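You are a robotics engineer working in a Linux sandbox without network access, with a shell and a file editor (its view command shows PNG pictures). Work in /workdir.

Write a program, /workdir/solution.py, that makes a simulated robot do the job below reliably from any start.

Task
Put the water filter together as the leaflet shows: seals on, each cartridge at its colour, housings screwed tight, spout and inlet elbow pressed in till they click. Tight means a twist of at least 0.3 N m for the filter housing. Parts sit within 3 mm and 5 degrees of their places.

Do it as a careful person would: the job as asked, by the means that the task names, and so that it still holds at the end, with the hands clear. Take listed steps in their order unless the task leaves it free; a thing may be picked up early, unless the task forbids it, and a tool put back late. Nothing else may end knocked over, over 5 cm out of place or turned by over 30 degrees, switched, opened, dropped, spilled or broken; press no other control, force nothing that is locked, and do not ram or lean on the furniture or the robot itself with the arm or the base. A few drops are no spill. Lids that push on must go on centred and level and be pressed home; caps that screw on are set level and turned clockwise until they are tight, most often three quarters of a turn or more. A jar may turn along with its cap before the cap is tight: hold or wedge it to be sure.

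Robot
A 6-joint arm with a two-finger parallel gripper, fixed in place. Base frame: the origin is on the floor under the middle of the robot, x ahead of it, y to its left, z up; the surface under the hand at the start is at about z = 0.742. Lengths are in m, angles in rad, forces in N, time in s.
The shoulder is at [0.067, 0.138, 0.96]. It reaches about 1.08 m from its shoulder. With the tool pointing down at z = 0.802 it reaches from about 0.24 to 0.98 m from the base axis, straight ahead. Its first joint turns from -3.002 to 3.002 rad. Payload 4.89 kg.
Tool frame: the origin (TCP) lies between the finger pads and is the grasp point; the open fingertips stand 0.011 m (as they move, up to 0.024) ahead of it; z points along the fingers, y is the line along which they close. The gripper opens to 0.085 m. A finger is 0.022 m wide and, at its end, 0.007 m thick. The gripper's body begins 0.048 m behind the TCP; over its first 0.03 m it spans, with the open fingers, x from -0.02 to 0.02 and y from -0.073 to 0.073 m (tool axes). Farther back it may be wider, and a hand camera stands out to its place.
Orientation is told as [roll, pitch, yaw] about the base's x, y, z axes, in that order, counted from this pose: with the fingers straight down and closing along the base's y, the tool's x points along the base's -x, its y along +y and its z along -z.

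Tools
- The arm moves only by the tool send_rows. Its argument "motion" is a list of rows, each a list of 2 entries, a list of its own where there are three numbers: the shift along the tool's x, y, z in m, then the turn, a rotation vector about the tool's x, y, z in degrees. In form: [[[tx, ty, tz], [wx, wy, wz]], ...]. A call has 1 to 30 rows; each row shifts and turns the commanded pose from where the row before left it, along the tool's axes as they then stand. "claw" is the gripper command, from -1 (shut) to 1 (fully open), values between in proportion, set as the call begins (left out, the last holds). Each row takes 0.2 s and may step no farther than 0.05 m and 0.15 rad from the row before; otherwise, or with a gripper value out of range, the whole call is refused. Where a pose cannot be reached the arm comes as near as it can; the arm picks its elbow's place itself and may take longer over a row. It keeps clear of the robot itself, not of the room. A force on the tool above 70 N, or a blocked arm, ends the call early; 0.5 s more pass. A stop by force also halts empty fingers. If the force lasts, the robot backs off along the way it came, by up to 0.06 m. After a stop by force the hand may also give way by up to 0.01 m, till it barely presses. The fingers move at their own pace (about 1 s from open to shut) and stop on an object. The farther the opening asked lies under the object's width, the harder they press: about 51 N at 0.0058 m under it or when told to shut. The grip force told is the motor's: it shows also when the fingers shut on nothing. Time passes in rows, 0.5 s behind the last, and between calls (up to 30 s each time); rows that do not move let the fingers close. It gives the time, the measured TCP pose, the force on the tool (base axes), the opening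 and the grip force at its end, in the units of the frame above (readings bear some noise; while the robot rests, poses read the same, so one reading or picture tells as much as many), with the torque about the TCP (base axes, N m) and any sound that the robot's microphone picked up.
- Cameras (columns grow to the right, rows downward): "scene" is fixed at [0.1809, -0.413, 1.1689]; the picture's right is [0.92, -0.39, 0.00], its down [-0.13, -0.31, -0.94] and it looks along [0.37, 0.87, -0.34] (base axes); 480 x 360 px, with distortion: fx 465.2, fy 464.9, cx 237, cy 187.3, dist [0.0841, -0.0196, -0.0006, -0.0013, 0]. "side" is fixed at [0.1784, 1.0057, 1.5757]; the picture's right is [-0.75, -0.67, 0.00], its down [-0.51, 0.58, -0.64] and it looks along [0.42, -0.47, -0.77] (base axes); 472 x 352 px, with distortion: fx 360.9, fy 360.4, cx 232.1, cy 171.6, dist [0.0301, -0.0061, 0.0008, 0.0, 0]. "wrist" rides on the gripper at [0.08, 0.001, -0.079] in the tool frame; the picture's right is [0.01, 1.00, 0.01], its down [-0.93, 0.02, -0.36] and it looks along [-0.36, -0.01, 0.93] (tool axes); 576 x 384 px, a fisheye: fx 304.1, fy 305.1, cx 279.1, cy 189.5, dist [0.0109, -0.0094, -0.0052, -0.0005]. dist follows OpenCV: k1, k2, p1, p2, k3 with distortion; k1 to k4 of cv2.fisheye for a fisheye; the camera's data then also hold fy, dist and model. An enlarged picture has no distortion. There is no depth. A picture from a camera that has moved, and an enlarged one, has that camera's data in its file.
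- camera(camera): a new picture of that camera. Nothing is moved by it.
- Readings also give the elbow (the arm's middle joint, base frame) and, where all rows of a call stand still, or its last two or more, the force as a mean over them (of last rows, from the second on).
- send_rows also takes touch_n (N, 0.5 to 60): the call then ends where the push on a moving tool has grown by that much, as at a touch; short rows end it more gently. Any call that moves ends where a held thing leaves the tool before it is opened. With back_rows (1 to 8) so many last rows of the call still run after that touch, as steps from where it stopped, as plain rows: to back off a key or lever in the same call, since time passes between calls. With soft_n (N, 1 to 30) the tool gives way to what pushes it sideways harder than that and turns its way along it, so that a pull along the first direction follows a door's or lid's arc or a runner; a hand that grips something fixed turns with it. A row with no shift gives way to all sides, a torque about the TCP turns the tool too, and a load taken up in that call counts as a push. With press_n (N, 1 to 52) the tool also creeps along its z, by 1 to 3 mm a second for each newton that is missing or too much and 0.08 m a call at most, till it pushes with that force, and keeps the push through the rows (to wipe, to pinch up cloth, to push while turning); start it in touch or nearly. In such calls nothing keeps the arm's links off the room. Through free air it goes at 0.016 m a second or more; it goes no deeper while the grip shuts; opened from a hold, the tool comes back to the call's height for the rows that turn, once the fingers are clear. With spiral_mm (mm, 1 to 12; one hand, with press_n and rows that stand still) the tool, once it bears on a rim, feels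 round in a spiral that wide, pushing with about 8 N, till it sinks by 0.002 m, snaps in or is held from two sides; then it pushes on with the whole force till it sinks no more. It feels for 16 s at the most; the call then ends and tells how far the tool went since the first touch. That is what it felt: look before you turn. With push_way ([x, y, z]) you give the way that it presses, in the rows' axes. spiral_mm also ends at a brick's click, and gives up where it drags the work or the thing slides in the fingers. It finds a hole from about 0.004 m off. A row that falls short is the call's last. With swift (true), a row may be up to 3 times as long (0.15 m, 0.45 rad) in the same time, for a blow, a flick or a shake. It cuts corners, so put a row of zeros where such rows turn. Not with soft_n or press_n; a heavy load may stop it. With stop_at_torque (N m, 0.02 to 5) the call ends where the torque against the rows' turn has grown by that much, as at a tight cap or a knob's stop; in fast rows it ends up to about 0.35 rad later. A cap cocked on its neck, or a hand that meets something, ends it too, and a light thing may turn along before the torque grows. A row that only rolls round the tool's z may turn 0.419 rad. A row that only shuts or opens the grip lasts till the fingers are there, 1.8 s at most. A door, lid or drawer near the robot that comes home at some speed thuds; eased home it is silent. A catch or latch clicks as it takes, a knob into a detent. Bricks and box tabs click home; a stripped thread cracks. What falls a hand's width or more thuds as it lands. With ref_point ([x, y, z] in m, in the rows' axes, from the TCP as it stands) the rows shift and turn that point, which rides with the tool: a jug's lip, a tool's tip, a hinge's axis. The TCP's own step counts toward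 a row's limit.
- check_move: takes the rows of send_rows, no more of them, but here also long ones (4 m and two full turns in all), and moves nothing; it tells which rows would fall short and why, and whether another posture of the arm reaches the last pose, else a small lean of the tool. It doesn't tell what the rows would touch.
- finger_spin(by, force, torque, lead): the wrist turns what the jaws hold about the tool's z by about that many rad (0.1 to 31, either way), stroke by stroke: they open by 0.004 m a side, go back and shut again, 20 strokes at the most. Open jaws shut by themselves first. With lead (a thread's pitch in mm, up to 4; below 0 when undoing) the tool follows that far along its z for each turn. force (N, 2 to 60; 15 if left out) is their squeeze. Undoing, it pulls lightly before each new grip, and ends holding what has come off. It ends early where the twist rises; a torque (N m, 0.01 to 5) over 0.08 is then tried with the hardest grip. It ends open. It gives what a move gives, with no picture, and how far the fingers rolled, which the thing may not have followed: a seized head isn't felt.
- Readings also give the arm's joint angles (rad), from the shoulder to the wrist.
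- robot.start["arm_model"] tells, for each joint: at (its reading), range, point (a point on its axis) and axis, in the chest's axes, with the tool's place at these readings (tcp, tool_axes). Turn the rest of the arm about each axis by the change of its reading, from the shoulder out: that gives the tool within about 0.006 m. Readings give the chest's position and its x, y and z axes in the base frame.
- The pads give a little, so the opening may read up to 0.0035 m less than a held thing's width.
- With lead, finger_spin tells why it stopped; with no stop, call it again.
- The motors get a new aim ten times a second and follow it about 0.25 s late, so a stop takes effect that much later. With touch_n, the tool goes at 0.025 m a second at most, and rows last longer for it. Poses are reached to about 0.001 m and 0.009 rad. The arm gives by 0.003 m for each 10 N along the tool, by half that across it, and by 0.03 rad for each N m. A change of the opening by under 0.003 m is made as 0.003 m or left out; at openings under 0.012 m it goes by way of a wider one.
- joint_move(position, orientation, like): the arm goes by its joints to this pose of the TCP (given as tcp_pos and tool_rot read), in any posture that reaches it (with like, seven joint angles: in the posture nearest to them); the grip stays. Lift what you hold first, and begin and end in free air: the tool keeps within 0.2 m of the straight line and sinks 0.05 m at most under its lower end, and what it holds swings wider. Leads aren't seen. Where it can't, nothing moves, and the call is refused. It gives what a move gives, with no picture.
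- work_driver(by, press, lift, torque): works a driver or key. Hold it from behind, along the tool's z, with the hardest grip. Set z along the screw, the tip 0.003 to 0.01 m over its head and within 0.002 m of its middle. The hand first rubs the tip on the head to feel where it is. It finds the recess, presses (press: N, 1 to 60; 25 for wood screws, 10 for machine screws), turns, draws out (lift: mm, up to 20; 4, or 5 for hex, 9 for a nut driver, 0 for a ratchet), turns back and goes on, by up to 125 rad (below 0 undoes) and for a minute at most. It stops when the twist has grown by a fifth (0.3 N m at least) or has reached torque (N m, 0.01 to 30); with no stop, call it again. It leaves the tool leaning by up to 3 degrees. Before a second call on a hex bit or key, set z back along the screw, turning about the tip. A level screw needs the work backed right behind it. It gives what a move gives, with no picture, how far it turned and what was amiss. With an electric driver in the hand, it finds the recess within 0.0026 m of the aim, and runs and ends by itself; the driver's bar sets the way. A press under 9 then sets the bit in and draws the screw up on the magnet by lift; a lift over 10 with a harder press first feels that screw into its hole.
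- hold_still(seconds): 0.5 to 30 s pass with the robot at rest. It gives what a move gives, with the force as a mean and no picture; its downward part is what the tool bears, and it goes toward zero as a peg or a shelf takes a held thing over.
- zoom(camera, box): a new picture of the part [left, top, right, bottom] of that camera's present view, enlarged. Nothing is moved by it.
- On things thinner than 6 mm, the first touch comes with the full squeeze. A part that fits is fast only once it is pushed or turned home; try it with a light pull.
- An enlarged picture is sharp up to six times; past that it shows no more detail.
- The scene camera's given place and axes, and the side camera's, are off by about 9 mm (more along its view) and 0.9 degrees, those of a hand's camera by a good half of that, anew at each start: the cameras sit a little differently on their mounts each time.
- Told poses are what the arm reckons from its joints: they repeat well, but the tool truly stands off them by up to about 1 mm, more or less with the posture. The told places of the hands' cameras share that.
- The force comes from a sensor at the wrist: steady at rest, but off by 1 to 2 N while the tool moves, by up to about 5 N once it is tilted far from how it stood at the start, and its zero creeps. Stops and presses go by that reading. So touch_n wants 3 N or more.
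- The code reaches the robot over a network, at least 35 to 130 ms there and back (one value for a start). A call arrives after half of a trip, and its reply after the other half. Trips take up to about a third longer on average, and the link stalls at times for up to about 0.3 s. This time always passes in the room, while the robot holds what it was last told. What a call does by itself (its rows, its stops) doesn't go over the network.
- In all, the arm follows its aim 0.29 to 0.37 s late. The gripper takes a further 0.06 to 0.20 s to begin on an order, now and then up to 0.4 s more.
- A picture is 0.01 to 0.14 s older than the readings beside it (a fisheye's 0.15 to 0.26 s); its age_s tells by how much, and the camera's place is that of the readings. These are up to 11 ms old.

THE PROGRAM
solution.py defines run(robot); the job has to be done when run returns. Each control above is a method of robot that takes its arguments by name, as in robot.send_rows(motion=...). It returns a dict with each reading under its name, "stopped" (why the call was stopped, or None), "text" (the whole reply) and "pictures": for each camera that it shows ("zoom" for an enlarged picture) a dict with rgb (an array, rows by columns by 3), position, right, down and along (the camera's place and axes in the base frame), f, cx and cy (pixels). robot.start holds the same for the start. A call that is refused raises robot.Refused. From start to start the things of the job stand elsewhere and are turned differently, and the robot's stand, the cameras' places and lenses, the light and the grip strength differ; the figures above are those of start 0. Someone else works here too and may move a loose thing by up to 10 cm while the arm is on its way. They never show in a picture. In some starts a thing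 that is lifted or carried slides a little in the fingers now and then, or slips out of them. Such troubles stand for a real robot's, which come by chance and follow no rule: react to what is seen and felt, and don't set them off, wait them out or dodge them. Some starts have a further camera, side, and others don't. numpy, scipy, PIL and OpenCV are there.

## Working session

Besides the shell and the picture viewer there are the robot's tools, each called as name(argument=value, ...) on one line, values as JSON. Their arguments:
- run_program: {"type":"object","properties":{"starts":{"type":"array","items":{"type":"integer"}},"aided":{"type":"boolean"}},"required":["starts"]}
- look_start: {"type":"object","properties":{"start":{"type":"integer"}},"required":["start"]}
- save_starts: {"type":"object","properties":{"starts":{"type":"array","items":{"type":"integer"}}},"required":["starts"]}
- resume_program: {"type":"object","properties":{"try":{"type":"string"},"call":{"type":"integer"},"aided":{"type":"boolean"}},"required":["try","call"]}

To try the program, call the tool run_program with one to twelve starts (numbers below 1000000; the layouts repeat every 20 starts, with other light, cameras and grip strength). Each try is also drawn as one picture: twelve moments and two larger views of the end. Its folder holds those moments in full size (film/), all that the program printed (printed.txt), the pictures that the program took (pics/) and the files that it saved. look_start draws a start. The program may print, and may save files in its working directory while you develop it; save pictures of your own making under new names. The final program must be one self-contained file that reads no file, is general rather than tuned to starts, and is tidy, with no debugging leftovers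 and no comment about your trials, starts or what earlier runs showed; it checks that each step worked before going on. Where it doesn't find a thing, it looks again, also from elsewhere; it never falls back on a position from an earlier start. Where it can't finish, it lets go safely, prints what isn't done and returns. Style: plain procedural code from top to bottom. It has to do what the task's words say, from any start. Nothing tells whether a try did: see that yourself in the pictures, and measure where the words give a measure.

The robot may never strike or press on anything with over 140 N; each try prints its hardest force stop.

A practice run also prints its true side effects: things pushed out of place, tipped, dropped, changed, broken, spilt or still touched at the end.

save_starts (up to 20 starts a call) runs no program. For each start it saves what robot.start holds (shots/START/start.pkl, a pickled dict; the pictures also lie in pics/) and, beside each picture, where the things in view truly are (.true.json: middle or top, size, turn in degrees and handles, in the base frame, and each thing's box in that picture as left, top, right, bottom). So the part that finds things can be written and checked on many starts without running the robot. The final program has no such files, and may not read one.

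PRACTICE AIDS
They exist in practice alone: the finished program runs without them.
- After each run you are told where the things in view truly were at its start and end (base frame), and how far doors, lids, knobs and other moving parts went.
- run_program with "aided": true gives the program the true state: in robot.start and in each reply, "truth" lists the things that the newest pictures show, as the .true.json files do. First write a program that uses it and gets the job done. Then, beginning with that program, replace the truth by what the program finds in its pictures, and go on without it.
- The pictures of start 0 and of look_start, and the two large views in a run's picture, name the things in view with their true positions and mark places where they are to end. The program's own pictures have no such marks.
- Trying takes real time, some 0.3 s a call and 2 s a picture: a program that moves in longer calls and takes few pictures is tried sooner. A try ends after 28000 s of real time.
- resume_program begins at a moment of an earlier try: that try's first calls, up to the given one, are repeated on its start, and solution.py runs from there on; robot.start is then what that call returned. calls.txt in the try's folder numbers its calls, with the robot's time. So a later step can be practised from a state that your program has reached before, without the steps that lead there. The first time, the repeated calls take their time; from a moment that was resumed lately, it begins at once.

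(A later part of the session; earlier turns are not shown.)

```bash
cd /workdir && cat src/60_steps.py
```

```text
# ---------------------------------------------------------------- taking and setting down

def touch(job, goal, force=5.0, step=0.002):
    """Moves towards a pose until the tool meets something, and tells whether it did."""
    return bool(slide(job, goal, step, touch_n=force)["stopped"])


def press(job, force, rows=8, **options):
    """Pushes straight down."""
    follow(job, [job.tool] * rows, press_n=force, push_way=(job.tool[:3, :3].T @ -UP).tolist(), **options)


def grip(job, width, soft=False):
    """Shuts the fingers on something of this width; what is soft is squeezed only a little."""
    if abs(set_fingers(job, soft * 0.77 * width) - width) > 0.004:
        raise RuntimeError("the fingers did not get a proper hold")


def held_pose(job):
    """Where the thing in the hand is, provided that it still is in the hand."""
    job.load.pose = job.tool @ inv(job.grasp)
    if job.reading["opening"] < 0.5 * job.hold.width:
        raise RuntimeError(f"the {name_of(job.load)} has slipped out")
    return job.load.pose


def take(job, thing, grasp):
    """Picks a part up, after a last look that it is still there."""
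    tool = thing.pose @ grasp.pose
    job.tried.append(tool)
    travel(job, tool @ shift(z=-0.05), grasp.opening)
    settle(job, tool @ shift(z=-0.05))
    pause(job)
    view = close_view(job, middle_of(job, thing), SIGHT[thing.kind])
    if fit(job, thing, [view], (1.5, 1.5, 1, 0.02, 0.02, 0.03), reach=2).support < 0.4:
        raise RuntimeError(f"the {name_of(thing)} is not where it was")
    job.hold = grasp
    if touch(job, tool @ shift(z=-0.008), 6, 0.005):
        raise RuntimeError("the hand met something on its way")
    settle(job, tool @ shift(z=-0.008))
    if touch(job, tool @ shift(z=0.002 * (thing.kind == "seal")), 3.5, 0.001):
        slide(job, job.tool @ shift(z=-0.0005))
    if (inv(tool) @ job.tool)[2, 3] < -0.004:
        raise RuntimeError("the fingers stopped short of their hold")
    grip(job, grasp.width, soft=thing.kind == "seal")
    job.load, job.grasp, thing.seat = thing, grasp.pose @ shift(z=(inv(tool) @ job.tool)[2, 3]), None
    slide(job, above(job.tool, 0.005))
    if touch(job, above(job.tool, 0.035), 15, 0.005):
        raise RuntimeError(f"the {name_of(thing)} is caught")
    held_pose(job)


def let_go(job):
    """Opens the fingers and draws the hand back along them."""
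    set_fingers(job, job.hold.opening)
    job.load = job.hold = None
    slide(job, job.tool @ shift(z=-0.05), 0.01)


def ring_middle(job):
    """Where the middle of the seal in the hand lies, in its own axes (mm), while the grip bends it out of round."""
    pause(job)
    view = close_view(job, held_pose(job)[:3, 3], 0.8 * SIGHT["seal"])
    ways, radii = spokes(UP, 48), np.arange(14, 38, 0.5)
    places = project(job, view, on_part(job, held_pose(job), radii[:, None, None] * ways + UP))
    red = ndimage.gaussian_filter1d(sampled(tints(view.rgb)[..., 0] > 0.55, places), 5, axis=0, mode="constant")
    x, y, _ = ways.T
    terms, bulge, shape = np.c_[x, y, x * x - y * y, 2 * x * y], radii[red.argmax(0)] - 25.5, np.zeros(4)
    for tolerance in (8, 4, 2, 1):
        weighted = terms.T * (red.max(0) > 0.4) / (1 + ((bulge - terms @ shape) / tolerance) ** 2)
        shape = np.linalg.solve(weighted @ terms + np.eye(4), weighted @ bulge)
    return shape[:2]


def base_has_moved(job):
    """Compares the base with what the camera shows of it from here, and measures it again where they disagree."""
    seen = fit(job, job.base, [wide_view(job)], (3, 3, 0.3, 0, 0, 0.02))
    if seen.shown < 60 or seen.support > 0.45 and norm(seen.pose - job.base.pose, axis=0) @ [0.15, 0, 0, 1] < 0.004:
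        return False
    locate_base(job)
    return True


def count_as_seated(job, thing, seat):
    """From now on the part goes with the base, turned about its axis as it is."""
    thing.seat = seat @ turn("z", heading((inv(job.base.pose @ seat) @ thing.pose)[:3, 0]))
    thing.pose = job.base.pose @ thing.seat


def wrench(reading):
    return np.array([reading["ft_force"], reading["wrist_torque"]])


def feel_for_seat(job, goal):
    """Lowers the thing in the hand until it has entered its seat.

    Where it bears on a rim instead, the torque at the wrist tells on which side, and the hand moves over a little.
    """
    kind, tool = job.load.kind, goal @ job.grasp
    rim, entered = ((level[kind] - RELEASE[kind]) * job.mm for level in (ENTRY, ENTERED))
    step = {"cartridge": 2, "housing": 5}.get(kind, -1.3) * MM      # a bore moves towards where it bears, a stem away
    for _ in range(16):
        settle(job, above(tool, (job.tool - tool)[2, 3]))
        free, force = wrench(pause(job)), np.zeros(3)
        touch(job, tool, 3.5, 0.0012)
        while (job.tool - tool)[2, 3] > entered and force[2] < (7 if kind == "housing" else 12):
            force, torque = wrench(slide(job, above(job.tool, -0.001), rest=3)) - free
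        if (job.tool - tool)[2, 3] < entered + 0.002:
            return
        line = job.tool[:3, 3] + np.cross(force, torque) / (force @ force) - above(goal, rim)[:3, 3]
        side = unit(line[:2] - force[:2] * line[2] / force[2])
        tool = shift(*(step * side), max((job.tool - tool)[2, 3] - rim, 0)) @ tool
        slide(job, above(job.tool, 0.009))
    raise RuntimeError(f"the {name_of(job.load)} does not find its seat")


def set_on_base(job, seat, goal):
    """Carries the thing in the hand over its seat, lowers it until it is in or on, and lets go."""
    thing, on_base = job.load, inv(job.base.pose) @ goal
    entry = (ENTRY[thing.kind] - RELEASE[thing.kind]) * job.mm
    job.tried.append(goal @ job.grasp)
    travel(job, above(goal, entry + 0.02) @ job.grasp)
    pause(job)
    if base_has_moved(job):
        goal = job.base.pose @ on_base
        travel(job, above(goal, entry + 0.02) @ job.grasp)
    if thing.kind == "seal":
        job.grasp = shift(*(-job.mm * ring_middle(job))) @ job.grasp
        settle(job, above(goal, entry + 0.005) @ job.grasp)
        touch(job, goal @ job.grasp, 3.5)
    else:
        feel_for_seat(job, goal)
    held_pose(job)
    count_as_seated(job, thing, seat)
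    let_go(job)


def set_on_table(job, goal):
    thing = job.load
    travel(job, above(goal, 0.03) @ job.grasp)
    held_pose(job)
    touch(job, above(goal, -0.005) @ job.grasp, 3.5)
    thing.pose = held_pose(job)
    let_go(job)


def put_aside(job, thing, seat=None):
    _, grasp, goal = move_aside(job, thing, seat)
    take(job, thing, grasp)
    set_on_table(job, goal)
    locate(job, thing)


def lying_on(job, thing):
    """The loose fittings that rest on a thing."""
    under = on_part(job, thing.pose, SKINS[thing.kind])
    return [other for other in others(job, thing) if other.kind in PORT_X and other.seat is None
            and cKDTree(on_part(job, other.pose, SKINS[other.kind])).query(under + 0.008 * UP)[0].min() < 0.003]


def at_seat(job, thing, seat):
    off = inv(job.base.pose @ seat) @ thing.pose
    return norm(off[:2, 3]) < 0.005 and off[2, 3] < ENTERED[thing.kind] * job.mm and tilt_of(off) < 0.3


def bring(job, thing, seat):
    """Gets a part from wherever it is onto its seat."""
    locate(job, thing)
    if at_seat(job, thing, seat):
        count_as_seated(job, thing, seat)
        return
    check_neighbours(job, thing)
    for other in lying_on(job, thing):
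        locate(job, other)
        put_aside(job, other)
        locate(job, thing)
    cost, grasp, goal = move_to_seat(job, thing, seat)
    if cost > 6:
        put_aside(job, thing, seat)
        cost, grasp, goal = move_to_seat(job, thing, seat)
    if cost == np.inf:
        raise RuntimeError(f"the hand has no room to set the {name_of(thing)} on the base")
    take(job, thing, grasp)
    set_on_base(job, seat, goal)


# ---------------------------------------------------------------- making the parts fast

TIGHT = 0.6         # N m: twice the twist that is asked for


def hand_over(job, thing, height, opening, angles=range(0, 360, 15)):
    """The pose from straight above with the most room, the fingertips at a height (mm) on a part's axis."""
    tree, hand = obstacles(job, thing), hand_balls(job, opening)
    tools = [above(thing.pose, height * job.mm + fingertip(opening)) @ turn("z", angle * DEG) @ FINGERS_DOWN
             for angle in angles]
    gaps = [min(line_clearance(job, tree, above(tool, 0.03), tool, hand, steps=1), 0.008) for tool in tools]
    options = [(gap - 0.0003 * abs(joints_for(job.arm, tool)[5] - job.joints[5]), tool)
               for gap, tool in zip(gaps, tools) if gap > -0.001]
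    if not options:
        raise RuntimeError(f"the hand has no room over the {name_of(thing)}")
    return max(options, key=lambda option: option[0])[1]


def push_home(job, thing, top, force):
    """Presses on a part with the shut fingertips; tells how far it then stands proud."""
    tool = hand_over(job, thing, top, 0.0)
    travel(job, above(tool, 0.035), 0.0)
    settle(job, above(tool, 0.018))
    if not touch(job, above(tool, -0.005), 4):
        raise RuntimeError(f"the {name_of(thing)} is not on its seat")
    press(job, force, 12)
    press(job, 4)
    proud = job.tool[2, 3] - tool[2, 3]
    slide(job, above(tool, 0.035), 0.01)
    return proud


def seat_seal(job, seal):
    """Pushes the seal down round its neck, and sees that it lies flat there."""
    opening = 46 * job.mm + 0.0035
    for angles in ((0, 180), (90, 270)):
        tool = hand_over(job, seal, 4, opening, angles)
        travel(job, above(tool, 0.04), opening)
        settle(job, above(tool, 0.024))
        touch(job, above(tool, -0.002), 5, 0.003)
        slide(job, above(tool, 0.04), 0.01)
    views = look_at(job, seal.pose[:3, 3], 0.1, 2)
    base = fit(job, job.base, views)
    seen = fit(job, seal, views)
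    off = inv(base.pose @ seal.seat) @ seen.pose
    if seen.support < 0.6 or norm(off[:3, 3]) > 0.0028 or tilt_of(off) > 4 * DEG:
        raise RuntimeError("the seal does not lie flat round its neck")


def seat_cartridge(job, cartridge):
    if not any(push_home(job, cartridge, 96, force) < 0.0025 for force in (35, 52)):
        raise RuntimeError(f"the {name_of(cartridge)} does not go home")


def screw_stroke(job):
    """Turns the wrist clockwise as far as it goes, or until the housing is tight; gives the twist that was reached.

    The hand presses down meanwhile, so that the base cannot turn along. Where the twist rises, it goes step by step.
    """
    twists, careful = [0.0], 0
    press(job, 10, 4)
    while twists[-1] < TIGHT and job.joints[5] < 2.75 and sum(np.array(twists) > 0.3) < 25:
        if twists[-1] > 0.15 or careful > 0:
            step = 0.03 if twists[-1] > 0.3 else 0.08
            twists.append(follow(job, [job.tool @ turn("z", step)] * 3, press_n=11)["wrist_torque"][2])
            careful -= 1
        elif follow(job, [job.tool @ turn("z", angle) for angle in np.arange(0.2, 2.96 - job.joints[5], 0.2)],
                    press_n=10, stop_at_torque=0.13)["stopped"]:
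            press(job, 11)
            careful = 12
    return max(twists)


def screw_tight(job, housing):
    """Takes a housing from above and screws it down, stroke by stroke."""
    width = 53.5 * job.mm
    job.hold = SimpleNamespace(width=width, opening=width + 0.014)
    tool = housing.pose @ shift(z=93 * job.mm + fingertip(width)) @ FINGERS_DOWN
    tool = next(pose @ turn("z", -2.9 - joints[5]) for pose in (tool, tool @ turn("z", 1))
                if (joints := joints_for(job.arm, pose)) is not None)
    travel(job, above(tool, 0.045), job.hold.opening)
    settle(job, above(tool, 0.03))
    if touch(job, tool, 6, 0.004):
        raise RuntimeError("the fingers do not go over the housing")
    for _ in range(6):
        settle(job, tool)
        grip(job, width)
        reached = screw_stroke(job)
        press(job, 1, 4)
        set_fingers(job, job.hold.opening)
        if reached >= TIGHT or job.joints[5] < 2.75:
            break
        tool = above(tool, np.clip(job.tool[2, 3] - tool[2, 3], -0.003, 0))
        follow(job, [tool @ turn("z", angle) for angle in np.linspace(job.joints[5] + 2.9, 0, 17)])
    slide(job, above(job.tool, 0.045), 0.01)
    job.hold = None
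    locate_base(job)
    if reached < 0.4 or push_home(job, housing, 104.5, 5) > 0.0025:
        raise RuntimeError("the housing is not screwed down")


def measure_turn(job, fitting, seat):
    """Looks how a fitting stands in its port; tells by what angle it points amiss."""
    views = look_at(job, on_part(job, job.base.pose, (0.85 * PORT_X[fitting.kind], -15, 40)), 0.11, 2)
    base = fit(job, job.base, views, (3, 3, 0.3, 0, 0, 0.02))
    if base.support > ENOUGH["base"]:
        believe(job, job.base, base)
    guesses = [fit(job, posed(fitting, fitting.pose @ turn("z", angle * DEG)), views, (0.7, 0.7, 2, 0.03, 0.03, 0.2),
                   fitting.pose) for angle in (0, 6, -6, 15, -15, 30, -30)]
    believe(job, fitting, max(guesses, key=lambda guess: guess.support))
    if fitting.support < 0.5:
        raise RuntimeError(f"the {name_of(fitting)} does not stand in its port")
    count_as_seated(job, fitting, seat)
    return heading((inv(seat) @ fitting.seat)[:3, 0])


def click_in(job, fitting, seat):
    """Turns a fitting in its port until it points as the leaflet shows, and presses it in until it clicks.

    The elbow is pressed on its top; the spout, whose top lies off its axis, is pushed in the grip.
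    """
    for _ in range(8):
        amiss = measure_turn(job, fitting, seat) / DEG
        if job.clicked and abs(amiss) < 4:
            return
        if fitting.kind == "elbow" and abs(amiss) < 2:
            push_home(job, fitting, 50, 52)
            continue
        plan = turning_plan(job, obstacles(job, fitting), fitting, seat)
        if not plan:
            raise RuntimeError(f"the hand has no room to turn the {name_of(fitting)}")
        _, job.hold, rest = plan[min(plan, key=lambda angle: abs(angle - amiss))]
        tool = above(fitting.pose @ job.hold.pose, 0.001)
        travel(job, tool @ shift(z=-0.05), job.hold.opening)
        settle(job, tool @ shift(z=-0.04))
        if touch(job, tool, 5, 0.004):
            raise RuntimeError(f"the fingers do not go over the {name_of(fitting)}")
        settle(job, tool)
        grip(job, job.hold.width)
        goal = fitting.pose @ turn("z", (rest - amiss) * DEG)
        follow(job, [fitting.pose @ turn("z", angle * DEG) @ inv(fitting.pose) @ job.tool
                     for angle in np.linspace(0, rest - amiss, int(abs(rest - amiss) / 3.5) + 2)])
        fitting.pose = goal
        count_as_seated(job, fitting, seat)
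        if fitting.kind == "spout" and abs(amiss) < 2.5:
            for force in (20, 35, 52):
                if not job.clicked:
                    press(job, force, 10)
            press(job, 1)
        let_go(job)
    raise RuntimeError(f"the {name_of(fitting)} has not clicked in the right way round")
```

```bash
cd /workdir && cat src/50_grasp.py src/70_run.py
```

```text
# ---------------------------------------------------------------- choosing grasps

# Heights above its seat (mm): at which a part is clear of the base, is guided by it, and is let go.
ENTRY = {"seal": 24, "cartridge": 22, "housing": 92, "elbow": 16, "spout": 16}
ENTERED = {"seal": 24, "cartridge": 15, "housing": 28, "elbow": 8, "spout": 8}
RELEASE = {"seal": 18.5, "cartridge": 5, "housing": 6, "elbow": 5, "spout": 5}


def grasps_across(job, pose, centre, closing, width, reach, tilts, cost=0.0, spare=12.0):
    """Grasps that close along an axis through a point of a part (its own axes, mm).

    The hand leans about that axis by each of the tilts, with its camera on either side. The pads'
    lowest corner comes reach below the point. Each grasp's pose is the tool's in the part's axes.
    """
    across = pose[:3, :3] @ unit(np.array(closing, float))
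    if abs(across[2]) > 0.72:
        return []
    width, reach = width * job.mm, reach * job.mm
    grasps = []
    for side in (across, -across):
        upright = shift(*on_part(job, pose, centre))
        x = unit(np.cross(side, [0, 0, -1]))
        upright[:3, :3] = np.c_[x, side, np.cross(x, side)]
        for tilt in np.array(tilts) * DEG:
            along = 5.5 * MM * np.sin(2 * tilt) if reach < 12 * MM else 0.0
            depth = (reach - (11 * MM - abs(along)) * abs(np.sin(tilt))) / np.cos(tilt)
            tool = upright @ turn("y", tilt) @ shift(along, 0, depth - fingertip(width))
            grasps.append(SimpleNamespace(pose=inv(pose) @ tool, width=width, cost=cost,
                                          opening=min(width + spare * MM, FULL_OPENING)))
    return grasps


def grasps_of(job, thing):
    """The ways to take hold of a part as it lies or stands."""
    standing = abs(thing.pose[2, 2]) > 0.8
    ways = spokes(UP, 24)[:12] if standing else [np.cross(thing.pose[2, :3], UP)]
    tilts = (0, 15, -15, 30, -30, 45, -45) if standing else (0, 10, -10, *range(20, 61, 5), *range(-60, -19, 5))
    holds = {
        "seal": [(25.8 * way + 2 * UP, way, 6.5, 2, tilts, cost, 6.5) for way in spokes(UP, 12)
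                 for tilts, cost in (((0,), 0), ((10, -10, 20, -20), 2))],
        "cartridge": [(height * UP, way, 35.5, 14, tilts, cost) for way in ways for height, cost in ((82, 0), (62, 0.6))],
        "housing": [(height * UP, way, 53.5, 16, tilts, cost) for way in ways
                    for height, cost in (((90, 0),) if standing else ((76, 0), (60, 0.6)))],
        "elbow": [((8.6, 0, 39), (1, 0, 0), 34.8, 7.3, tilts), ((8.6, 0, 45), (1, 0, 0), 34.8, 7.3, tilts, 0.5),
                  (41 * UP, (0, 1, 0), 17.6, 7.3, tilts, 0.2), ((22, 0, 40), UP, 14.8, 6, tilts, 1.2),
                  (25 * UP, UP, 50, 6.5, tilts, 1.2)] + [(22 * UP, way, 17.6, 6.5, tilts, 1.0) for way in ways],
        "spout": [(124 * UP, (0, 1, 0), 8.6, 12, tilts)]
        + [(height * UP, way, width, reach, tilts, cost) for way in ways for height, width, reach, cost
           in ((44, 22.4, 8, 0), (44, 22.4, 5, 0.3), (76, 8.6, 6, 0.6), (76, 8.6, 3.5, 1), (92, 8.6, 6, 1), (92, 8.6, 3.5, 1.4))],
    }[thing.kind]
    grasps = [grasp for hold in holds for grasp in grasps_across(job, thing.pose, *hold)]
    if thing.kind != "seal":
        grasps += [SimpleNamespace(pose=grasp.pose, width=grasp.width, cost=grasp.cost + 0.5, opening=grasp.width + 0.007)
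                   for grasp in grasps]
    own = cKDTree(SKINS[thing.kind] * job.mm)
    hands = {opening: hand_balls(job, opening) for opening in {grasp.opening for grasp in grasps}}
    return [grasp for grasp in grasps
            if np.all(own.query(apply(grasp.pose, hands[grasp.opening][:, :3]))[0] > hands[grasp.opening][:, 3])]


def awkwardness(job, tree, pose, grasp, lift):
    """What it costs to come to a part in this pose, shut the fingers and lift it, or the reverse; inf if it can't be done."""
    tool = pose @ grasp.pose
    gap = line_clearance(job, tree, above(tool, lift), tool, hand_balls(job, grasp.width), 0.006, 3)
    if gap > -0.002:
        gap = min(gap, line_clearance(job, tree, tool @ shift(z=-0.05), tool, hand_balls(job, grasp.opening), 0.006))
    if gap <= -0.002:
        return np.inf
    repeats = sum(norm((tool - tried)[:3, 3]) < 0.012 and abs(tool[:3, 1] @ tried[:3, 1]) > 0.9 for tried in job.tried)
    return 2 * tilt_of(tool @ FINGERS_DOWN) ** 2 + np.interp(gap / MM, (-2, 0, 2, 4, 8), (6, 3.5, 1.2, 0.5, 0)) + 0.8 * repeats


def turning_plan(job, tree, fitting, seat):
    """How to turn a fitting in its port until it points the right way; the housings may make that take several grasps.

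    For each angle (degrees) by which it may point amiss: the cost, the first grasp, and the angle that this one leaves.
    """
    leans = (0, 15, -15, 25, -25)
    holds, limits = {
        "elbow": ([((5, 0, 42), (0, 1, 0), 17.6, 6, leans, 0, 10), ((8.6, 0, 40), (1, 0, 0), 34.8, 6, leans, 0.2, 9)], (180, -180)),
        "spout": ([(124 * UP, (0, 1, 0), 8.6, 11, (0,), 0, 16)], (180, -40)),
    }[fitting.kind]
    goal = job.base.pose @ seat
    grasps = [grasp for hold in holds for grasp in grasps_across(job, goal, *hold)]
    hands = [hand_balls(job, grasp.opening) for grasp in grasps]
    plan = {}
    for limit in limits:
        ends = {}
        for angle in np.sign(limit) * np.arange(0, abs(limit) + 1, 10):
            ends = {i: ends.get(i, angle) for i, grasp in enumerate(grasps)
                    if clearance(job, tree, goal @ turn("z", angle * DEG) @ grasp.pose, hands[i]) > 0.002}
            options = [((end and plan[end][0] + 0.5) + grasps[i].cost + 0.3 * tilt_of(grasps[i].pose @ FINGERS_DOWN), grasps[i], end)
                       for i, end in ends.items() if end == 0 or end in plan]
            if options:
                plan[angle] = min(options, key=lambda option: option[0])
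    return plan


def goals_for(job, tree, thing, seat):
    """The poses in which a part may be let go over its seat, with their costs. A fitting may be turned afterwards."""
    goal = above(job.base.pose @ seat, RELEASE[thing.kind] * job.mm)
    if thing.kind not in PORT_X:
        return [(0.0, goal @ turn("z", angle * DEG)) for angle in range(0, 360, 15)]
    plan = turning_plan(job, tree, thing, seat)
    return [(plan[angle][0] + 0.2 * abs(angle * DEG), goal @ turn("z", angle * DEG)) for angle in plan]


def best_move(job, tree, thing, goals):
    """The cheapest way to take a part to one of the goals, as (cost, grasp, goal); the cost is inf if there is none."""
    best, lift = (np.inf, None, None), (ENTRY[thing.kind] + 20) * job.mm
    pairs = [(grasp.cost + goal_cost + 0.03 * norm(rotation_vector(inv(thing.pose) @ goal)), grasp, goal)
             for grasp in grasps_of(job, thing) for goal_cost, goal in goals]
    leans = [2 * sum(tilt_of(pose @ grasp.pose @ FINGERS_DOWN) ** 2 for pose in (thing.pose, goal))
             + 0.3 * ((goal @ grasp.pose)[2, 0] > 0.3) for _, grasp, goal in pairs]
    taking = {}
    for lean, (cost, grasp, goal) in sorted(zip(leans, pairs), key=lambda entry: entry[0] + entry[1][0]):
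        if cost + lean > min(best[0], 8):
            break
        if id(grasp) not in taking:
            taking[id(grasp)] = awkwardness(job, tree, thing.pose, grasp, 0.04)
        cost += taking[id(grasp)] + 0.3 * ((goal @ grasp.pose)[2, 0] > 0.3)
        if cost < best[0]:
            best = min(best, (cost + awkwardness(job, tree, goal, grasp, lift), grasp, goal), key=lambda move: move[0])
    return best


def move_to_seat(job, thing, seat):
    tree = obstacles(job, thing)
    return best_move(job, tree, thing, goals_for(job, tree, thing, seat))


def free_spots(job, tree, thing):
    """Open places on the table, the roomiest and nearest first."""
    spots = GROUND[::8, ::8][within(job.table_edges, GROUND[::8, ::8], 0.1)]
    spots = spots[abs(norm(spots - job.arm.shoulder[:2], axis=1) - 0.57) < 0.17]
    room = np.minimum(cKDTree(tree.data[::7, :2]).query(spots)[0], 0.16)
    order = np.argsort(0.05 * norm(spots - thing.pose[:2, 3], axis=1) - room)
    return spots[order][room[order] > 0.7 * SIGHT[thing.kind]]


def laid_at(job, kind, pose, spot):
    """A part's pose, shifted so that it rests on a spot of the table."""
    return shift(*(spot - on_part(job, pose, MIDDLES[kind])[:2]), job.table - lowest(job, kind, pose)) @ pose


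def move_aside(job, thing, seat=None):
    """A move that lays a part on an open place, turned so that it can go from there to the seat, if one is given."""
    tree = obstacles(job, thing)
    rests = [turn("x", np.pi / 2), turn("x", -np.pi / 2)] * (thing.kind != "seal")
    if thing.kind not in PORT_X or abs(thing.pose[2, 2]) < 0.7:
        rests.append(settled(job, thing))
    seats = [] if seat is None else goals_for(job, tree, thing, seat)
    for spot in free_spots(job, tree, thing)[:30:10]:
        goals = []
        for rest in rests:
            roll = -np.arctan(rest[2, 0] / rest[2, 1]) if thing.kind in PORT_X else 0      # it falls on its side
            for pose in (turn("z", angle * DEG) @ rest for angle in range(0, 360, 30)):
                fallen = posed(thing, laid_at(job, thing.kind, pose @ turn("z", roll), spot))
                onward = min(best_move(job, tree, fallen, seats)[0], 9)
                goals.append((onward + abs(roll), laid_at(job, thing.kind, pose, spot)))
        least = min(cost for cost, _ in goals)
        move = best_move(job, tree, thing, [(cost - least, pose) for cost, pose in goals])
        if move[0] < np.inf:
            return move
    raise RuntimeError(f"the hand cannot get at the {name_of(thing)}")


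# ---------------------------------------------------------------- the job

def begin(robot):
    """What is known before anything has been looked for."""
    kit = [new_thing(kind) for kind in ["base"] + ["holder"] * 2 + ["seal"] * 3]
    kit += [new_thing("cartridge", colour) for colour in COLOURS[::-1]]
    kit += [new_thing(kind) for kind in ["elbow"] + ["housing"] * 3 + ["spout"]]
    job = SimpleNamespace(
        robot=robot, arm=arm_geometry(robot.start), random=np.random.default_rng(0), things=kit, base=kit[0],
        mm=MM, table=0.742, bracket=np.eye(4), table_tint=None, overview=[],
        walls=np.zeros((0, 3)), leaflet=np.zeros((1, 3)), rack=np.zeros((1, 3)),
        load=None, grasp=None, hold=None, clicked=False, tried=[])
    note(job, robot.start)
    pictures = robot.start["pictures"]
    job.camera = inv(job.tool) @ camera_pose(pictures["wrist"])
    job.lens = view_from(job, pictures["wrist"])
    scene = camera_pose(pictures["scene"])              # it is aimed a little above the middle of the work
    job.middle = (scene[:3, 3] + scene[:3, 2] * (job.table + 0.11 - scene[2, 3]) / scene[2, 2])[:2]
    return job


def withdraw(job):
    """After a mishap: draws the hand back, and lays what it still holds on an open place."""
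    pause(job, 2)
    thing = job.load
    if thing is not None and job.reading["opening"] > 0.5 * job.hold.width:
        with suppress(RuntimeError):
            touch(job, above(job.tool, (ENTRY[thing.kind] + 15) * job.mm), 30, 0.005)
            tree = obstacles(job)
            for spot in free_spots(job, tree, thing)[:40]:
                goal = turn("z", heading(spot) - heading(job.tool[:3, 3])) @ held_pose(job)
                goal = shift(*(spot - goal[:2, 3]), job.table - lowest(job, thing.kind, goal)) @ goal
                if awkwardness(job, tree, goal, job.hold, 0.03) < np.inf:
                    set_on_table(job, goal)
                    break
    with suppress(RuntimeError):
        if job.hold is not None:
            let_go(job)
        touch(job, above(job.tool, np.clip(job.table + 0.2 - job.tool[2, 3], 0.01, 0.06)), 30, 0.005)
    job.load = job.hold = None


def install(job, thing, seat):
    """Puts a part on the base and makes it fast; after a mishap it looks for the part and starts again."""
    job.clicked, job.tried = False, []
    for _ in range(5):
        try:
            bring(job, thing, seat)
            if thing.kind in PORT_X:
                click_in(job, thing, seat)
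            else:
                {"seal": seat_seal, "cartridge": seat_cartridge, "housing": screw_tight}[thing.kind](job, thing)
            return
        except (RuntimeError, job.robot.Refused) as mishap:
            print(f"Mishap with the {name_of(thing)}: {mishap}")
            thing.seat = None
            withdraw(job)
            locate_base(job)
    raise RuntimeError(f"the {name_of(thing)} could not be fitted")


def run(robot):
    job = begin(robot)
    steps = [(kind, x, height, 0) for kind, height in (("seal", 0.5), ("cartridge", 0), ("housing", 5)) for x in NECK_X]
    steps += [(kind, PORT_X[kind], PORT_HEIGHT - STEM_LENGTH, angle) for kind, angle in (("elbow", 180), ("spout", -90))]
    try:
        labels = dict(zip(NECK_X, study_base(job)))
        survey(job)
        while steps:
            kind, x, height, angle = steps[0]
            thing = next(thing for thing in job.things if thing.kind == kind and thing.seat is None
                         and thing.colour in (None, labels.get(x)))
            install(job, thing, shift(x * job.mm, 0, height * job.mm) @ turn("z", angle * DEG))
            steps.pop(0)
        print("The water filter is assembled.")
    except (RuntimeError, robot.Refused) as trouble:
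        print(f"Stopped: {trouble}. Not done: {', '.join(step[0] for step in steps)}.")
        withdraw(job)
```

```bash
cd /workdir && cat src/30_camera.py src/32_room.py src/34_fit.py
```

```text
# ---------------------------------------------------------------- pictures

def camera_pose(picture):
    pose = np.eye(4)
    pose[:3] = np.c_[picture["right"], picture["down"], picture["along"], picture["position"]]
    return pose


def eye_of(job, view):
    """The camera's true pose for a view: the told one, corrected for how it sits on its bracket."""
    return view.told @ job.bracket


def pixels(view, points):
    """Where points, given in the camera's axes, lie in the picture."""
    if view.fisheye is None:
        return points[..., :2] / np.maximum(points[..., 2:], 0.01) * view.focal + view.centre
    radius = np.hypot(points[..., 0], points[..., 1]) + 1e-9
    angle = np.arctan2(radius, points[..., 2])
    stretch = np.polyval([*view.fisheye[::-1], 1], np.minimum(angle, 1.3) ** 2)
    return points[..., :2] * (angle * stretch / radius)[..., None] * view.focal + view.centre


def project(job, view, points):
    return pixels(view, apply(inv(eye_of(job, view)), points))


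def tints(rgb):
    """Redness, blueness and brightness, as logarithms."""
    r, g, b = np.moveaxis(np.log(rgb + 6), -1, 0)
    return np.stack([r - g, b - g, (r + g + b) / 3], -1)


def table_shading(tint, usual, spread):
    """The tint of the bare table all over a picture, with its shadows and sheen, which change over spread pixels."""
    small = cv2.resize(tint, None, fx=0.125, fy=0.125, interpolation=cv2.INTER_AREA)
    rough = cv2.resize(tint ** 2, small.shape[1::-1], interpolation=cv2.INTER_AREA) - small ** 2
    possible = (norm((small - usual) / [0.3, 0.25, 0.9], axis=2) < 1) & ((small - usual) @ [1, 0, 0.3] < 0.21)
    plain = possible / (1 + rough.sum(2) / 0.03 ** 2) ** 2
    shading = np.full_like(small, usual)
    for tolerance, blur in ((0.15, 6), (0.1, 4), (0.06, 2), (0.04, 1), (0.03, 1)):
        weight = plain / (1 + (((small - shading) / [1, 1, 2.5]) ** 2).sum(2) / tolerance ** 2) ** 2
        sums = cv2.GaussianBlur(np.dstack([(small - shading) * weight[..., None], weight]), (0, 0), blur * spread / 8)
        shading += sums[..., :3] / (sums[..., 3:] + 0.02)
    return cv2.resize(shading, tint.shape[1::-1])


def view_from(job, picture):
    """A picture of the hand's camera, its tints counted from the table's, which cancels exposure and shade."""
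    rgb = cv2.GaussianBlur(picture["rgb"].astype(np.float32), (0, 0), 0.8)
    tint = tints(rgb)
    if job.table_tint is None:              # the blue-green table is the least red of all large things
        lit = tint[tint[..., 2] > np.median(tint[..., 2]) - 0.5]
        job.table_tint = np.median(lit[lit[:, 0] < np.percentile(lit[:, 0], 40)], 0)
    shading = table_shading(tint, job.table_tint, 0.08 * picture["f"])
    typical = np.median(shading[::8, ::8], (0, 1))
    sheen = np.clip((shading[..., 2:] - typical[2]) / 0.1, 0, 1) * (shading - typical)
    return SimpleNamespace(
        rgb=rgb, off_table=tint - shading, tint=tint - shading + sheen, odds=None,
        grain=0.8 + 1.5 * np.median(np.abs(rgb[::4, 2:] - rgb[::4, :-2])),
        told=camera_pose(picture), tool=job.tool, opening=job.reading["opening"],
        held=[posed(job.load, job.tool @ inv(job.grasp))] if job.load else [],
        centre=np.array([picture["cx"], picture["cy"]]), focal=np.array([picture["f"], picture.get("fy", picture["f"])]),
        fisheye=picture["dist"] if picture.get("model") == "fisheye" else None)


def unhidden(job, view, things=(), margin=2.0):
    """Mask of the picture that is covered neither by the fingers nor by these things."""
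    mask = np.zeros(view.rgb.shape[:2], np.uint8)
    cv2.circle(mask, (mask.shape[1] // 2, mask.shape[0] // 2), int(0.93 * view.focal[0]), 1, -1)
    hand = hand_balls(job, view.opening)
    local = apply(inv(eye_of(job, view)) @ view.tool, hand[:, :3])
    radii = hand[:, 3:] + margin * MM
    rims = pixels(view, local[:, None] + radii[:, None] * unit(lattice((-1, -1, -1), (1, 1, 1), 1)))
    shapes = list(rims[local[:, 2] > 1.5 * radii[:, 0]])
    for thing in things:
        for c in SHAPES[thing.kind]:
            rims = np.vstack([end + (r + margin) * spokes(c.axis, 16) for end, r in zip(c.ends, c.radii)])
            shapes.append(project(job, view, on_part(job, thing.pose, rims)))
        if thing.kind in BOXES:
            shapes.append(project(job, view, on_part(job, thing.pose, lattice(*BOXES[thing.kind], 60))))
    for shape in shapes:
        cv2.fillConvexPoly(mask, cv2.convexHull(shape.astype(np.int32)), 0)
    return mask


def sampled(image, places):
    """An image's values at these places; zero outside it."""
    flat = places.reshape(-1, 2).astype(np.float32)
    rows = np.resize(flat, (len(flat) // 1024 + 1, 1024, 2))
    values = cv2.remap(np.asarray(image, np.float32), rows, None, cv2.INTER_LINEAR)
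    return values.reshape(rows.size // 2, -1)[:len(flat)].reshape(places.shape[:-1] + image.shape[2:])


def wide_view(job):
    return view_from(job, job.robot.camera(camera="wrist")["pictures"]["wrist"])


def close_view(job, point, radius):
    """An enlarged picture of what lies within radius of a point."""
    local = apply(inv(job.tool @ job.camera), point)
    size = np.array(job.lens.rgb.shape[1::-1])
    half = np.clip(job.lens.focal[0] * np.arctan2(radius, norm(local)), 40, size[1] / 2 - 2)
    middle = np.clip(pixels(job.lens, local), half + 1, size - half - 1)
    box = np.r_[middle - half, middle + half].tolist()
    return view_from(job, job.robot.zoom(camera="wrist", box=box)["pictures"]["zoom"])


def go_and_look(job, point, earlier, distance=0.3, spin=False):
    """Takes the camera to where it sees a point from another side than in the earlier views.

    The hand stays higher than any part stands. With spin it is also turned otherwise than it was then.
    """
    tree, hand = obstacles(job), hand_balls(job, job.reading["opening"], job.load, job.grasp)
    sides = [unit(view.told[:3, 3] - point) for view in earlier]
    lowest_eye = job.table + (0.29 if job.load is None else 0.36)
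    options = []
    for slant, bearing in [(0, 0)] + [(s, b) for s in (18, 34) for b in range(0, 360, 30)]:
        sight = turn("z", bearing * DEG) @ turn("y", slant * DEG) @ turn("z", -bearing * DEG)
        eye = shift(*point) @ sight @ shift(z=max(distance, (lowest_eye - point[2]) / sight[2, 2]))
        novelty = min([norm(sight[:3, 2] - side) for side in sides] + [0.75])
        blocked = tree.query(point + np.arange(0.07, 0.2, 0.01)[:, None] * sight[:3, 2])[0].min() < 0.015
        for yaw, aside in np.array([(y, a) for y in range(0, 360, 30) for a in (0, 28, -28)]) * DEG:
            pose = (eye @ turn("z", yaw) @ turn("x", aside) @ turn("y", 12 * DEG) @ FINGERS_DOWN
                    @ shift(*-job.camera[:3, 3]))
            joints = joints_for(job.arm, pose)
            if joints is not None and pose[2, 2] < -0.68:
                turned = min([norm(pose[:3, 0] - view.tool[:3, 0]) for view in earlier] + [1.3])
                effort = np.abs(joints - job.joints) @ [2, 2, 1, 1, 1, 1] + 2 * abs(aside)
                options.append((novelty + spin * 0.5 * turned - 0.5 * blocked - 0.07 * effort, pose))
    for _, pose in sorted(options, key=lambda option: -option[0]):
        if clearance(job, tree, pose, hand, floor=-0.15) > 0.019:
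            travel(job, pose)
            pause(job)
            return
    raise RuntimeError("there is no place to look from")


# ---------------------------------------------------------------- the table and the room

CELL = 0.004
GROUND = np.stack(np.meshgrid(np.arange(-0.5, 1.4, CELL), np.arange(-1.4, 1.4, CELL)), -1)


def from_above(job, views, images, height):
    """The images laid onto the level plane at this height: one layer for each, NaN where it sees nothing."""
    plane = np.dstack([GROUND, np.full(GROUND.shape[:2], job.table + height)])
    layers = np.full((len(views), *GROUND.shape[:2]), np.nan, np.float32)
    for layer, view, image in zip(layers, views, images):
        steep = norm(GROUND - view.told[:2, 3], axis=2) < 1.5 * (view.told[2, 3] - job.table)
        places = project(job, view, plane[steep])
        seen = sampled(unhidden(job, view, margin=5), places) > 0.99
        layer[steep] = np.where(seen, sampled(image, places), np.nan)
    return layers


def average(layers):
    return np.nansum(layers, 0) / np.maximum(np.isfinite(layers).sum(0), 1)


def is_table(job, view):
    return (norm(view.off_table / [0.08, 0.08, 0.3], axis=2) < 1) & (tints(view.rgb)[..., 0] < job.table_tint[0] + 0.13)


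def blobs(mask, least=1):
    """The connected patches of a mask, the largest first."""
    _, labels, stats, _ = cv2.connectedComponentsWithStats(mask.astype(np.uint8))
    return [labels == i + 1 for i in np.argsort(-stats[1:, 4]) if stats[i + 1, 4] >= least]


def within(sides, points, margin=0.0):
    return (points[..., :2] @ sides[:, :2].T < sides[:, 2] - margin).all(-1)


def over_table(job, view):
    """Mask of the picture that has the table top behind it, and neither the leaflet nor the room."""
    cells = GROUND[::2, ::2][within(job.table_edges, GROUND[::2, ::2], 0.008)]
    cells = np.c_[cells, np.full(len(cells), job.table)]
    cells = cells[cKDTree(job.leaflet).query(cells, distance_upper_bound=0.009)[0] > 0.009]
    square = np.array([[-1, -1, 0], [1, -1, 0], [1, 1, 0], [-1, 1, 0]]) * CELL
    mask = np.zeros(view.rgb.shape[:2], np.uint8)
    for tile in project(job, view, cells[:, None] + square).astype(np.int32):
        cv2.fillConvexPoly(mask, tile, 1)
    return mask


def map_walls(job, views):
    """Bounds the hand's room by the robot's foot and the table seen so far: walls may stand just beyond it."""
    bare = average(from_above(job, views, [is_table(job, view) for view in views], 0)) > 0.5
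    top = np.any(blobs(ndimage.binary_opening(bare, iterations=5), 1200) + [bare & False], 0)
    foot = job.arm.shoulder[:2] + 0.35 * spokes([0, 0, 1], 12)[:, :2]
    job.walls = ConvexHull(np.vstack([GROUND[top], foot])).equations * [1, 1, -1]
    job.table_edges = ConvexHull(GROUND[top]).equations * [1, 1, -1] if top.any() else job.walls


def map_leaflet(job, views):
    """Points on the leaflet: the large pale board that leans back from its front edge."""
    paper = average(from_above(job, views, [painted(job, view, "white", "grey", "black") for view in views], 0)) > 0.6
    paper &= within(job.table_edges, GROUND)
    paper &= (abs((GROUND - job.base.pose[:2, 3]) @ job.base.pose[:2, :2]) > [0.2, 0.075]).any(2)
    disc = cv2.getStructuringElement(cv2.MORPH_ELLIPSE, (19, 19))
    paper = cv2.morphologyEx(ndimage.binary_fill_holes(paper).astype(np.uint8), cv2.MORPH_OPEN, disc)
    for patch in blobs(paper, 1200)[:1]:
        cells = GROUND[patch]
        frames = [turn("z", heading(cells.mean(0)) + angle * DEG) for angle in range(-70, 71)]
        spans = [cells @ frame[:2, :2] for frame in frames]
        best = np.argmax([(span[:, 0] < span[:, 0].min() + 0.012).sum() for span in spans])
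        front, left = spans[best].min(0)
        left, right = np.percentile(spans[best][spans[best][:, 0] < front + 0.06, 1], (0, 100))
        wedge = lattice((front, left, 0), (front + 0.2, right, 0.28), 0.01)
        job.leaflet = apply(above(frames[best], job.table), wedge[wedge[:, 2] < 1.45 * (wedge[:, 0] - front) + 0.012])


def map_rack(job, views):
    """Points on the seals' rack: a wooden strip with two rails along its middle."""
    wood = average(from_above(job, views, [painted(job, view, "wood", "red") for view in views], 0.01)) > 0.5
    wood &= within(job.table_edges, GROUND, 0.02)
    for holder in others(job):
        if holder.kind == "holder":
            wood &= (abs((GROUND - holder.pose[:2, 3]) @ holder.pose[:2, :2]) > 52 * job.mm).any(2)
    for patch in blobs(ndimage.binary_opening(wood, iterations=2), 400)[:1]:
        centre, size, angle = cv2.minAreaRect(GROUND[patch].astype(np.float32))
        pose = shift(*centre, job.table) @ turn("z", (angle + 90 * (size[1] > size[0])) * DEG)
        half_length = max(size) / 2 / job.mm
        job.rack = on_part(job, pose, np.vstack([lattice((-half_length, -36, 8), (half_length, 36, 8), 3.5),
                                                 lattice((-half_length, -14, 15), (half_length, 14, 15), 3.5)]))


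def tour(job, reach):
    """Wide views from above the table, as far as reach from the middle of the work."""
    stations = [shift(*job.arm.shoulder[:2], job.table + 0.34) @ turn("z", pan * DEG) @ shift(radius) @ FINGERS_DOWN
                for radius, step in ((0.42, 27), (0.75, 18)) for pan in range(-108, 109, step)]
    stations = [pose for pose in stations if norm(pose[:2, 3] - job.middle) < reach]
    slide(job, above(job.tool, np.clip(job.table + 0.3 - job.tool[2, 3], 0, 0.06)))
    views = [wide_view(job)]
    hand = hand_balls(job, FULL_OPENING)
    while True:
        map_walls(job, job.overview + views)
        tree = obstacles(job)
        safe = [pose for pose in stations if clearance(job, tree, pose, hand) > 0.019]
        if not safe:
            return views
        nearest = min(safe, key=lambda pose: norm(pose[:3, 3] - job.tool[:3, 3]))
        stations = [pose for pose in stations if pose is not nearest]
        travel(job, nearest)
        pause(job)
        views.append(wide_view(job))


# ---------------------------------------------------------------- measuring a part by its edges

def ring_edge(centre, axis, radius, brighter=0):
    """Rows of point, direction and the way to the edge's brighter side (zero where that is unknown)."""
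    out = spokes(axis, int(2.5 * radius) + 6)
    return np.c_[centre + radius * out, np.cross(axis, out), brighter * out]


def line_edge(start, end, brighter=(0, 0, 0)):
    count = int(norm(np.subtract(end, start)) / 2.5) + 1
    points = np.linspace(start, end, 2 * count + 1)[1::2]
    return np.c_[points, np.tile([*unit(np.subtract(end, start)), *brighter], (count, 1))]


def chrome_edges(c, eye, up):
    """Chrome mirrors the table at its true outline; what shows is the band that mirrors the room."""
    out = spokes(c.axis, 90)
    normals = unit(out * c.length + c.axis * (c.radii[0] - c.radii[1]))
    sight = unit(eye - np.mean(c.ends, 0) - np.mean(c.radii) * out)
    facing = (sight * normals).sum(1)
    band = (facing > 0) & ((2 * facing[:, None] * normals - sight) @ up > 0)
    edges = [line_edge(c.ends[0] + c.radii[0] * way, c.ends[1] + c.radii[1] * way) for way in out[band != np.roll(band, 1)]]
    for end in c.rims:
        ways = out[band][::int(24 / c.radii[end])]
        edges.append(np.c_[c.ends[end] + c.radii[end] * ways, np.cross(c.axis, ways), 0 * ways])
    return edges


def outline(kind, eye, up):
    """The edges that a part shows to an eye, all in the part's own axes."""
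    edges, cones, brighter = [np.zeros((0, 9))], SHAPES[kind], int(kind == "base")
    if kind == "spout":
        edges, cones = sum((chrome_edges(c, eye, up) for c in cones), edges), []
    elif kind == "base":
        cones = cones[-2:]
        for x in NECK_X:
            corners = LABEL + [x, 0, 0]
            edges += [line_edge(a, b, unit(np.cross(b - a, UP))) for a, b in zip(corners, np.roll(corners, -1, 0))]
            edges.append(ring_edge((x, 0, NECK_HEIGHT), UP, 19.64, brighter))
    elif kind in BOXES:
        low, high = np.array(BOXES[kind], float)
        corners = lattice(low, high, 999)
        edges += [line_edge(a, b) for a in corners for b in corners if (a != b).sum() == 1 and (a <= b).all()
                  and ((a == b) & ((eye - a) * (2 * a - low - high) > 0)).any()]
    for c in cones:
        sight = eye - c.ends[0]
        aside = sight - c.axis * (sight @ c.axis)
        cosine = (c.radii[0] + (c.radii[1] - c.radii[0]) * (sight @ c.axis) / c.length) / norm(aside)
        for sine in np.sqrt(1 - cosine ** 2) * np.array([1, -1]) if abs(cosine) < 1 else ():
            out = cosine * unit(aside) + sine * np.cross(c.axis, unit(aside))
            edges.append(line_edge(c.ends[0] + c.radii[0] * out, c.ends[1] + c.radii[1] * out, brighter * out))
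        edges += [ring_edge(c.ends[end], c.axis, radius, brighter)
                  for end in c.rims for radius in (c.radii[end], c.bore) if radius]
    edges = np.vstack(edges)
    blue_on_blue = (edges[:, 2] == PORT_HEIGHT) & (((eye - edges[:, :3]) * edges[:, 6:]).sum(1) > 0)
    return edges[~blue_on_blue & ~hidden_by(kind, edges[:, :3], eye, 0.08)]


def hidden_by(kind, points, eye, depth):
    """For which points the line of sight runs through a shape, more than depth (mm) under its surface."""
    rays = points[:, None] + unit(eye - points[:, None]) * np.geomspace(0.8, 100, 26)[:, None]
    return inside(kind, rays, -depth).any(1)


def seen_outline(job, thing, view):
    """A thing's outline in a view, less what the base or a holder hides, and the eye, in the thing's axes."""
    eye = apply(inv(thing.pose), eye_of(job, view)[:3, 3]) / job.mm
    edges = outline(thing.kind, eye, thing.pose[2, :3])
    for other in others(job, thing):
        if other.kind in BOXES:
            points = on_part(job, inv(other.pose) @ thing.pose, np.vstack([edges[:, :3], eye])) / job.mm
            near = np.flatnonzero(inside(other.kind, points[:-1], 12))
            edges = np.delete(edges, near[hidden_by(other.kind, points[near], points[-1], 1.0)], 0)
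    return edges, eye


def match_edges(job, thing, view, mask, width, reach):
    """Pairs points of a part's outline with the picture's edges within width (mm) of them.

    First the outline as a whole is shifted, by up to reach (mm), to where it meets the most edges.
    """
    edges, eye = seen_outline(job, thing, view)
    place, ahead, bright = (project(job, view, on_part(job, thing.pose, edges[:, :3] + 0.1 * way))
                            for way in (0, edges[:, 3:6], edges[:, 6:]))
    shown = sampled(mask, place) > 0.99
    if shown.sum() < 12:
        return None
    place, tangent, bright = place[shown], unit(ahead - place)[shown], (bright - place)[shown]
    normal = tangent @ [[0, 1], [-1, 0]]
    side = np.sign((bright * normal).sum(1))[:, None]
    per_mm = view.focal[0] / np.median(norm(edges[shown, :3] - eye, axis=1))
    width, reach = max(width * per_mm, 2.5), reach * per_mm
    half = int(width + 1.5 * reach) + 2
    across = place[:, None] + np.arange(-half - 1, half + 2)[:, None] * normal[:, None]
    profile = sum(sampled(view.rgb, across + step * tangent[:, None]) for step in (-2, 0, 2)) / 3
    slope = (profile[:, 2:] - profile[:, :-2]) / 2
    strength = np.where(side != 0, np.maximum(slope.mean(2) * side, 0), np.sqrt((slope ** 2).mean(2)))
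    usable = sampled(mask, across) > 0.99
    strength *= (usable[:, 2:] & usable[:, :-2]) / view.grain
    rows = np.arange(len(place))
    shifts = lattice((-reach, -reach), (reach, reach), width / 3)
    expected = half + np.rint(shifts @ normal.T).astype(int)
    votes = ndimage.gaussian_filter1d(np.sqrt(strength), width / 3, axis=1)[rows, expected].sum(1)
    off = (np.arange(2 * half + 1) - expected[votes.argmax(), :, None]) / width
    peaks = (strength == ndimage.maximum_filter1d(strength, 3, axis=1)) & (abs(off) <= 1) & (strength > 1)
    best = (peaks * np.sqrt(strength) * np.exp(-off ** 2))[:, 1:-1].argmax(1) + 1
    left, peak, right = (strength[rows, best + step] for step in (-1, 0, 1))
    offset = best - half + 0.5 * (left - right) / np.minimum(left - 2 * peak + right, -1e-6)
    found = peaks[rows, best]
    return SimpleNamespace(view=view, points=edges[shown][found, :3], normal=normal[found], per_mm=per_mm,
                           seen=(place + offset[:, None] * normal)[found], shown=len(place))


def fit(job, thing, views, freedom=None, axes=None, reach=3.0, calibrate=False):
    """The thing in the nearby pose that best meets the edges in the views; its support is the share of edges met.

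    freedom tells how far it may well shift along (mm) and turn about (rad) the given axes.
    To calibrate is to find the kit's size and the camera's seat as well.
    """
    if freedom is None:
        freedom = (30, 30, 30 if calibrate else 0.3, 0, 0, 0.3) if thing.kind in BOXES else (20, 20, 20, 0.5, 0.5, 0.5)
    if axes is None:
        axes = shift(*middle_of(job, thing))
    masks = [showing(job, view, thing) for view in views]
    scales = np.r_[np.array(freedom[:3]) * MM, freedom[3:], [0.04] + [5 * MM] * 3 + [0.02] * 3][:13 if calibrate else 6]
    state = np.zeros(len(scales))
    if calibrate:
        state[6:] = np.r_[job.mm / MM - 1, job.bracket[:3, 3], rotation_vector(job.bracket)] / scales[6:]

    def moved(state):
        change = state * scales
        if calibrate:
            job.mm, job.bracket = MM * (1 + change[6]), shift(*change[7:10]) @ twist(change[10:])
        return axes @ shift(*change[:3]) @ twist(change[3:6]) @ inv(axes) @ thing.pose

    def misses(state):
        trial = moved(state)
        return np.concatenate([((project(job, m.view, on_part(job, trial, m.points)) - m.seen) * m.normal).sum(1)
                               / m.per_mm for m in matches])

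    result = copy(thing)
    result.support = result.shown = 0
    for width, shifting in ((3, reach), (2, reach / 2), (1.5, 0), (1, 0), (0.7, 0)):
        matches = [match_edges(job, result, view, mask, width, shifting) for view, mask in zip(views, masks)]
        matches = [match for match in matches if match]
        if not matches:
            return result
        miss = misses(state)
        slopes = np.array([misses(state + 1e-4 * step) - miss for step in np.eye(len(state))]).T / 1e-4
        step = np.zeros(len(state))
        for tolerance in np.geomspace(width + shifting, width / 3, 10):
            weighted = slopes.T * 0.3 / (1 + ((miss + slopes @ step) / tolerance) ** 2)
            step = -np.linalg.solve(weighted @ slopes + np.eye(len(state)), weighted @ miss + state)
        state += step
        result.pose = moved(state)
    near = np.concatenate([np.full(len(match.points), max(0.6, 1 / match.per_mm)) for match in matches])
    result.shown = sum(match.shown for match in matches)
    result.support = (np.abs(misses(state)) < near).sum() / max(result.shown, 50)
    return result


def showing(job, view, thing):
    """Mask of where neither the fingers nor other parts can hide a thing."""
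    eye = view.told[:3, 3]
    depth = np.inf if thing.kind in BOXES else norm(middle_of(job, thing) - eye) - 0.025
    covers = others(job, thing)
    if thing.kind == "base":
        covers = [other for other in covers if other.seat is None]
        covers += [posed(part, thing.pose @ part.seat) for part in job.things if part.seat is not None]
    covers = [other for other in covers if other.kind not in (*BOXES, "seal")]
    covers += [other for other in view.held if other.tag is not thing.tag]
    return unhidden(job, view, [other for other in covers if norm(middle_of(job, other) - eye) < depth])
```

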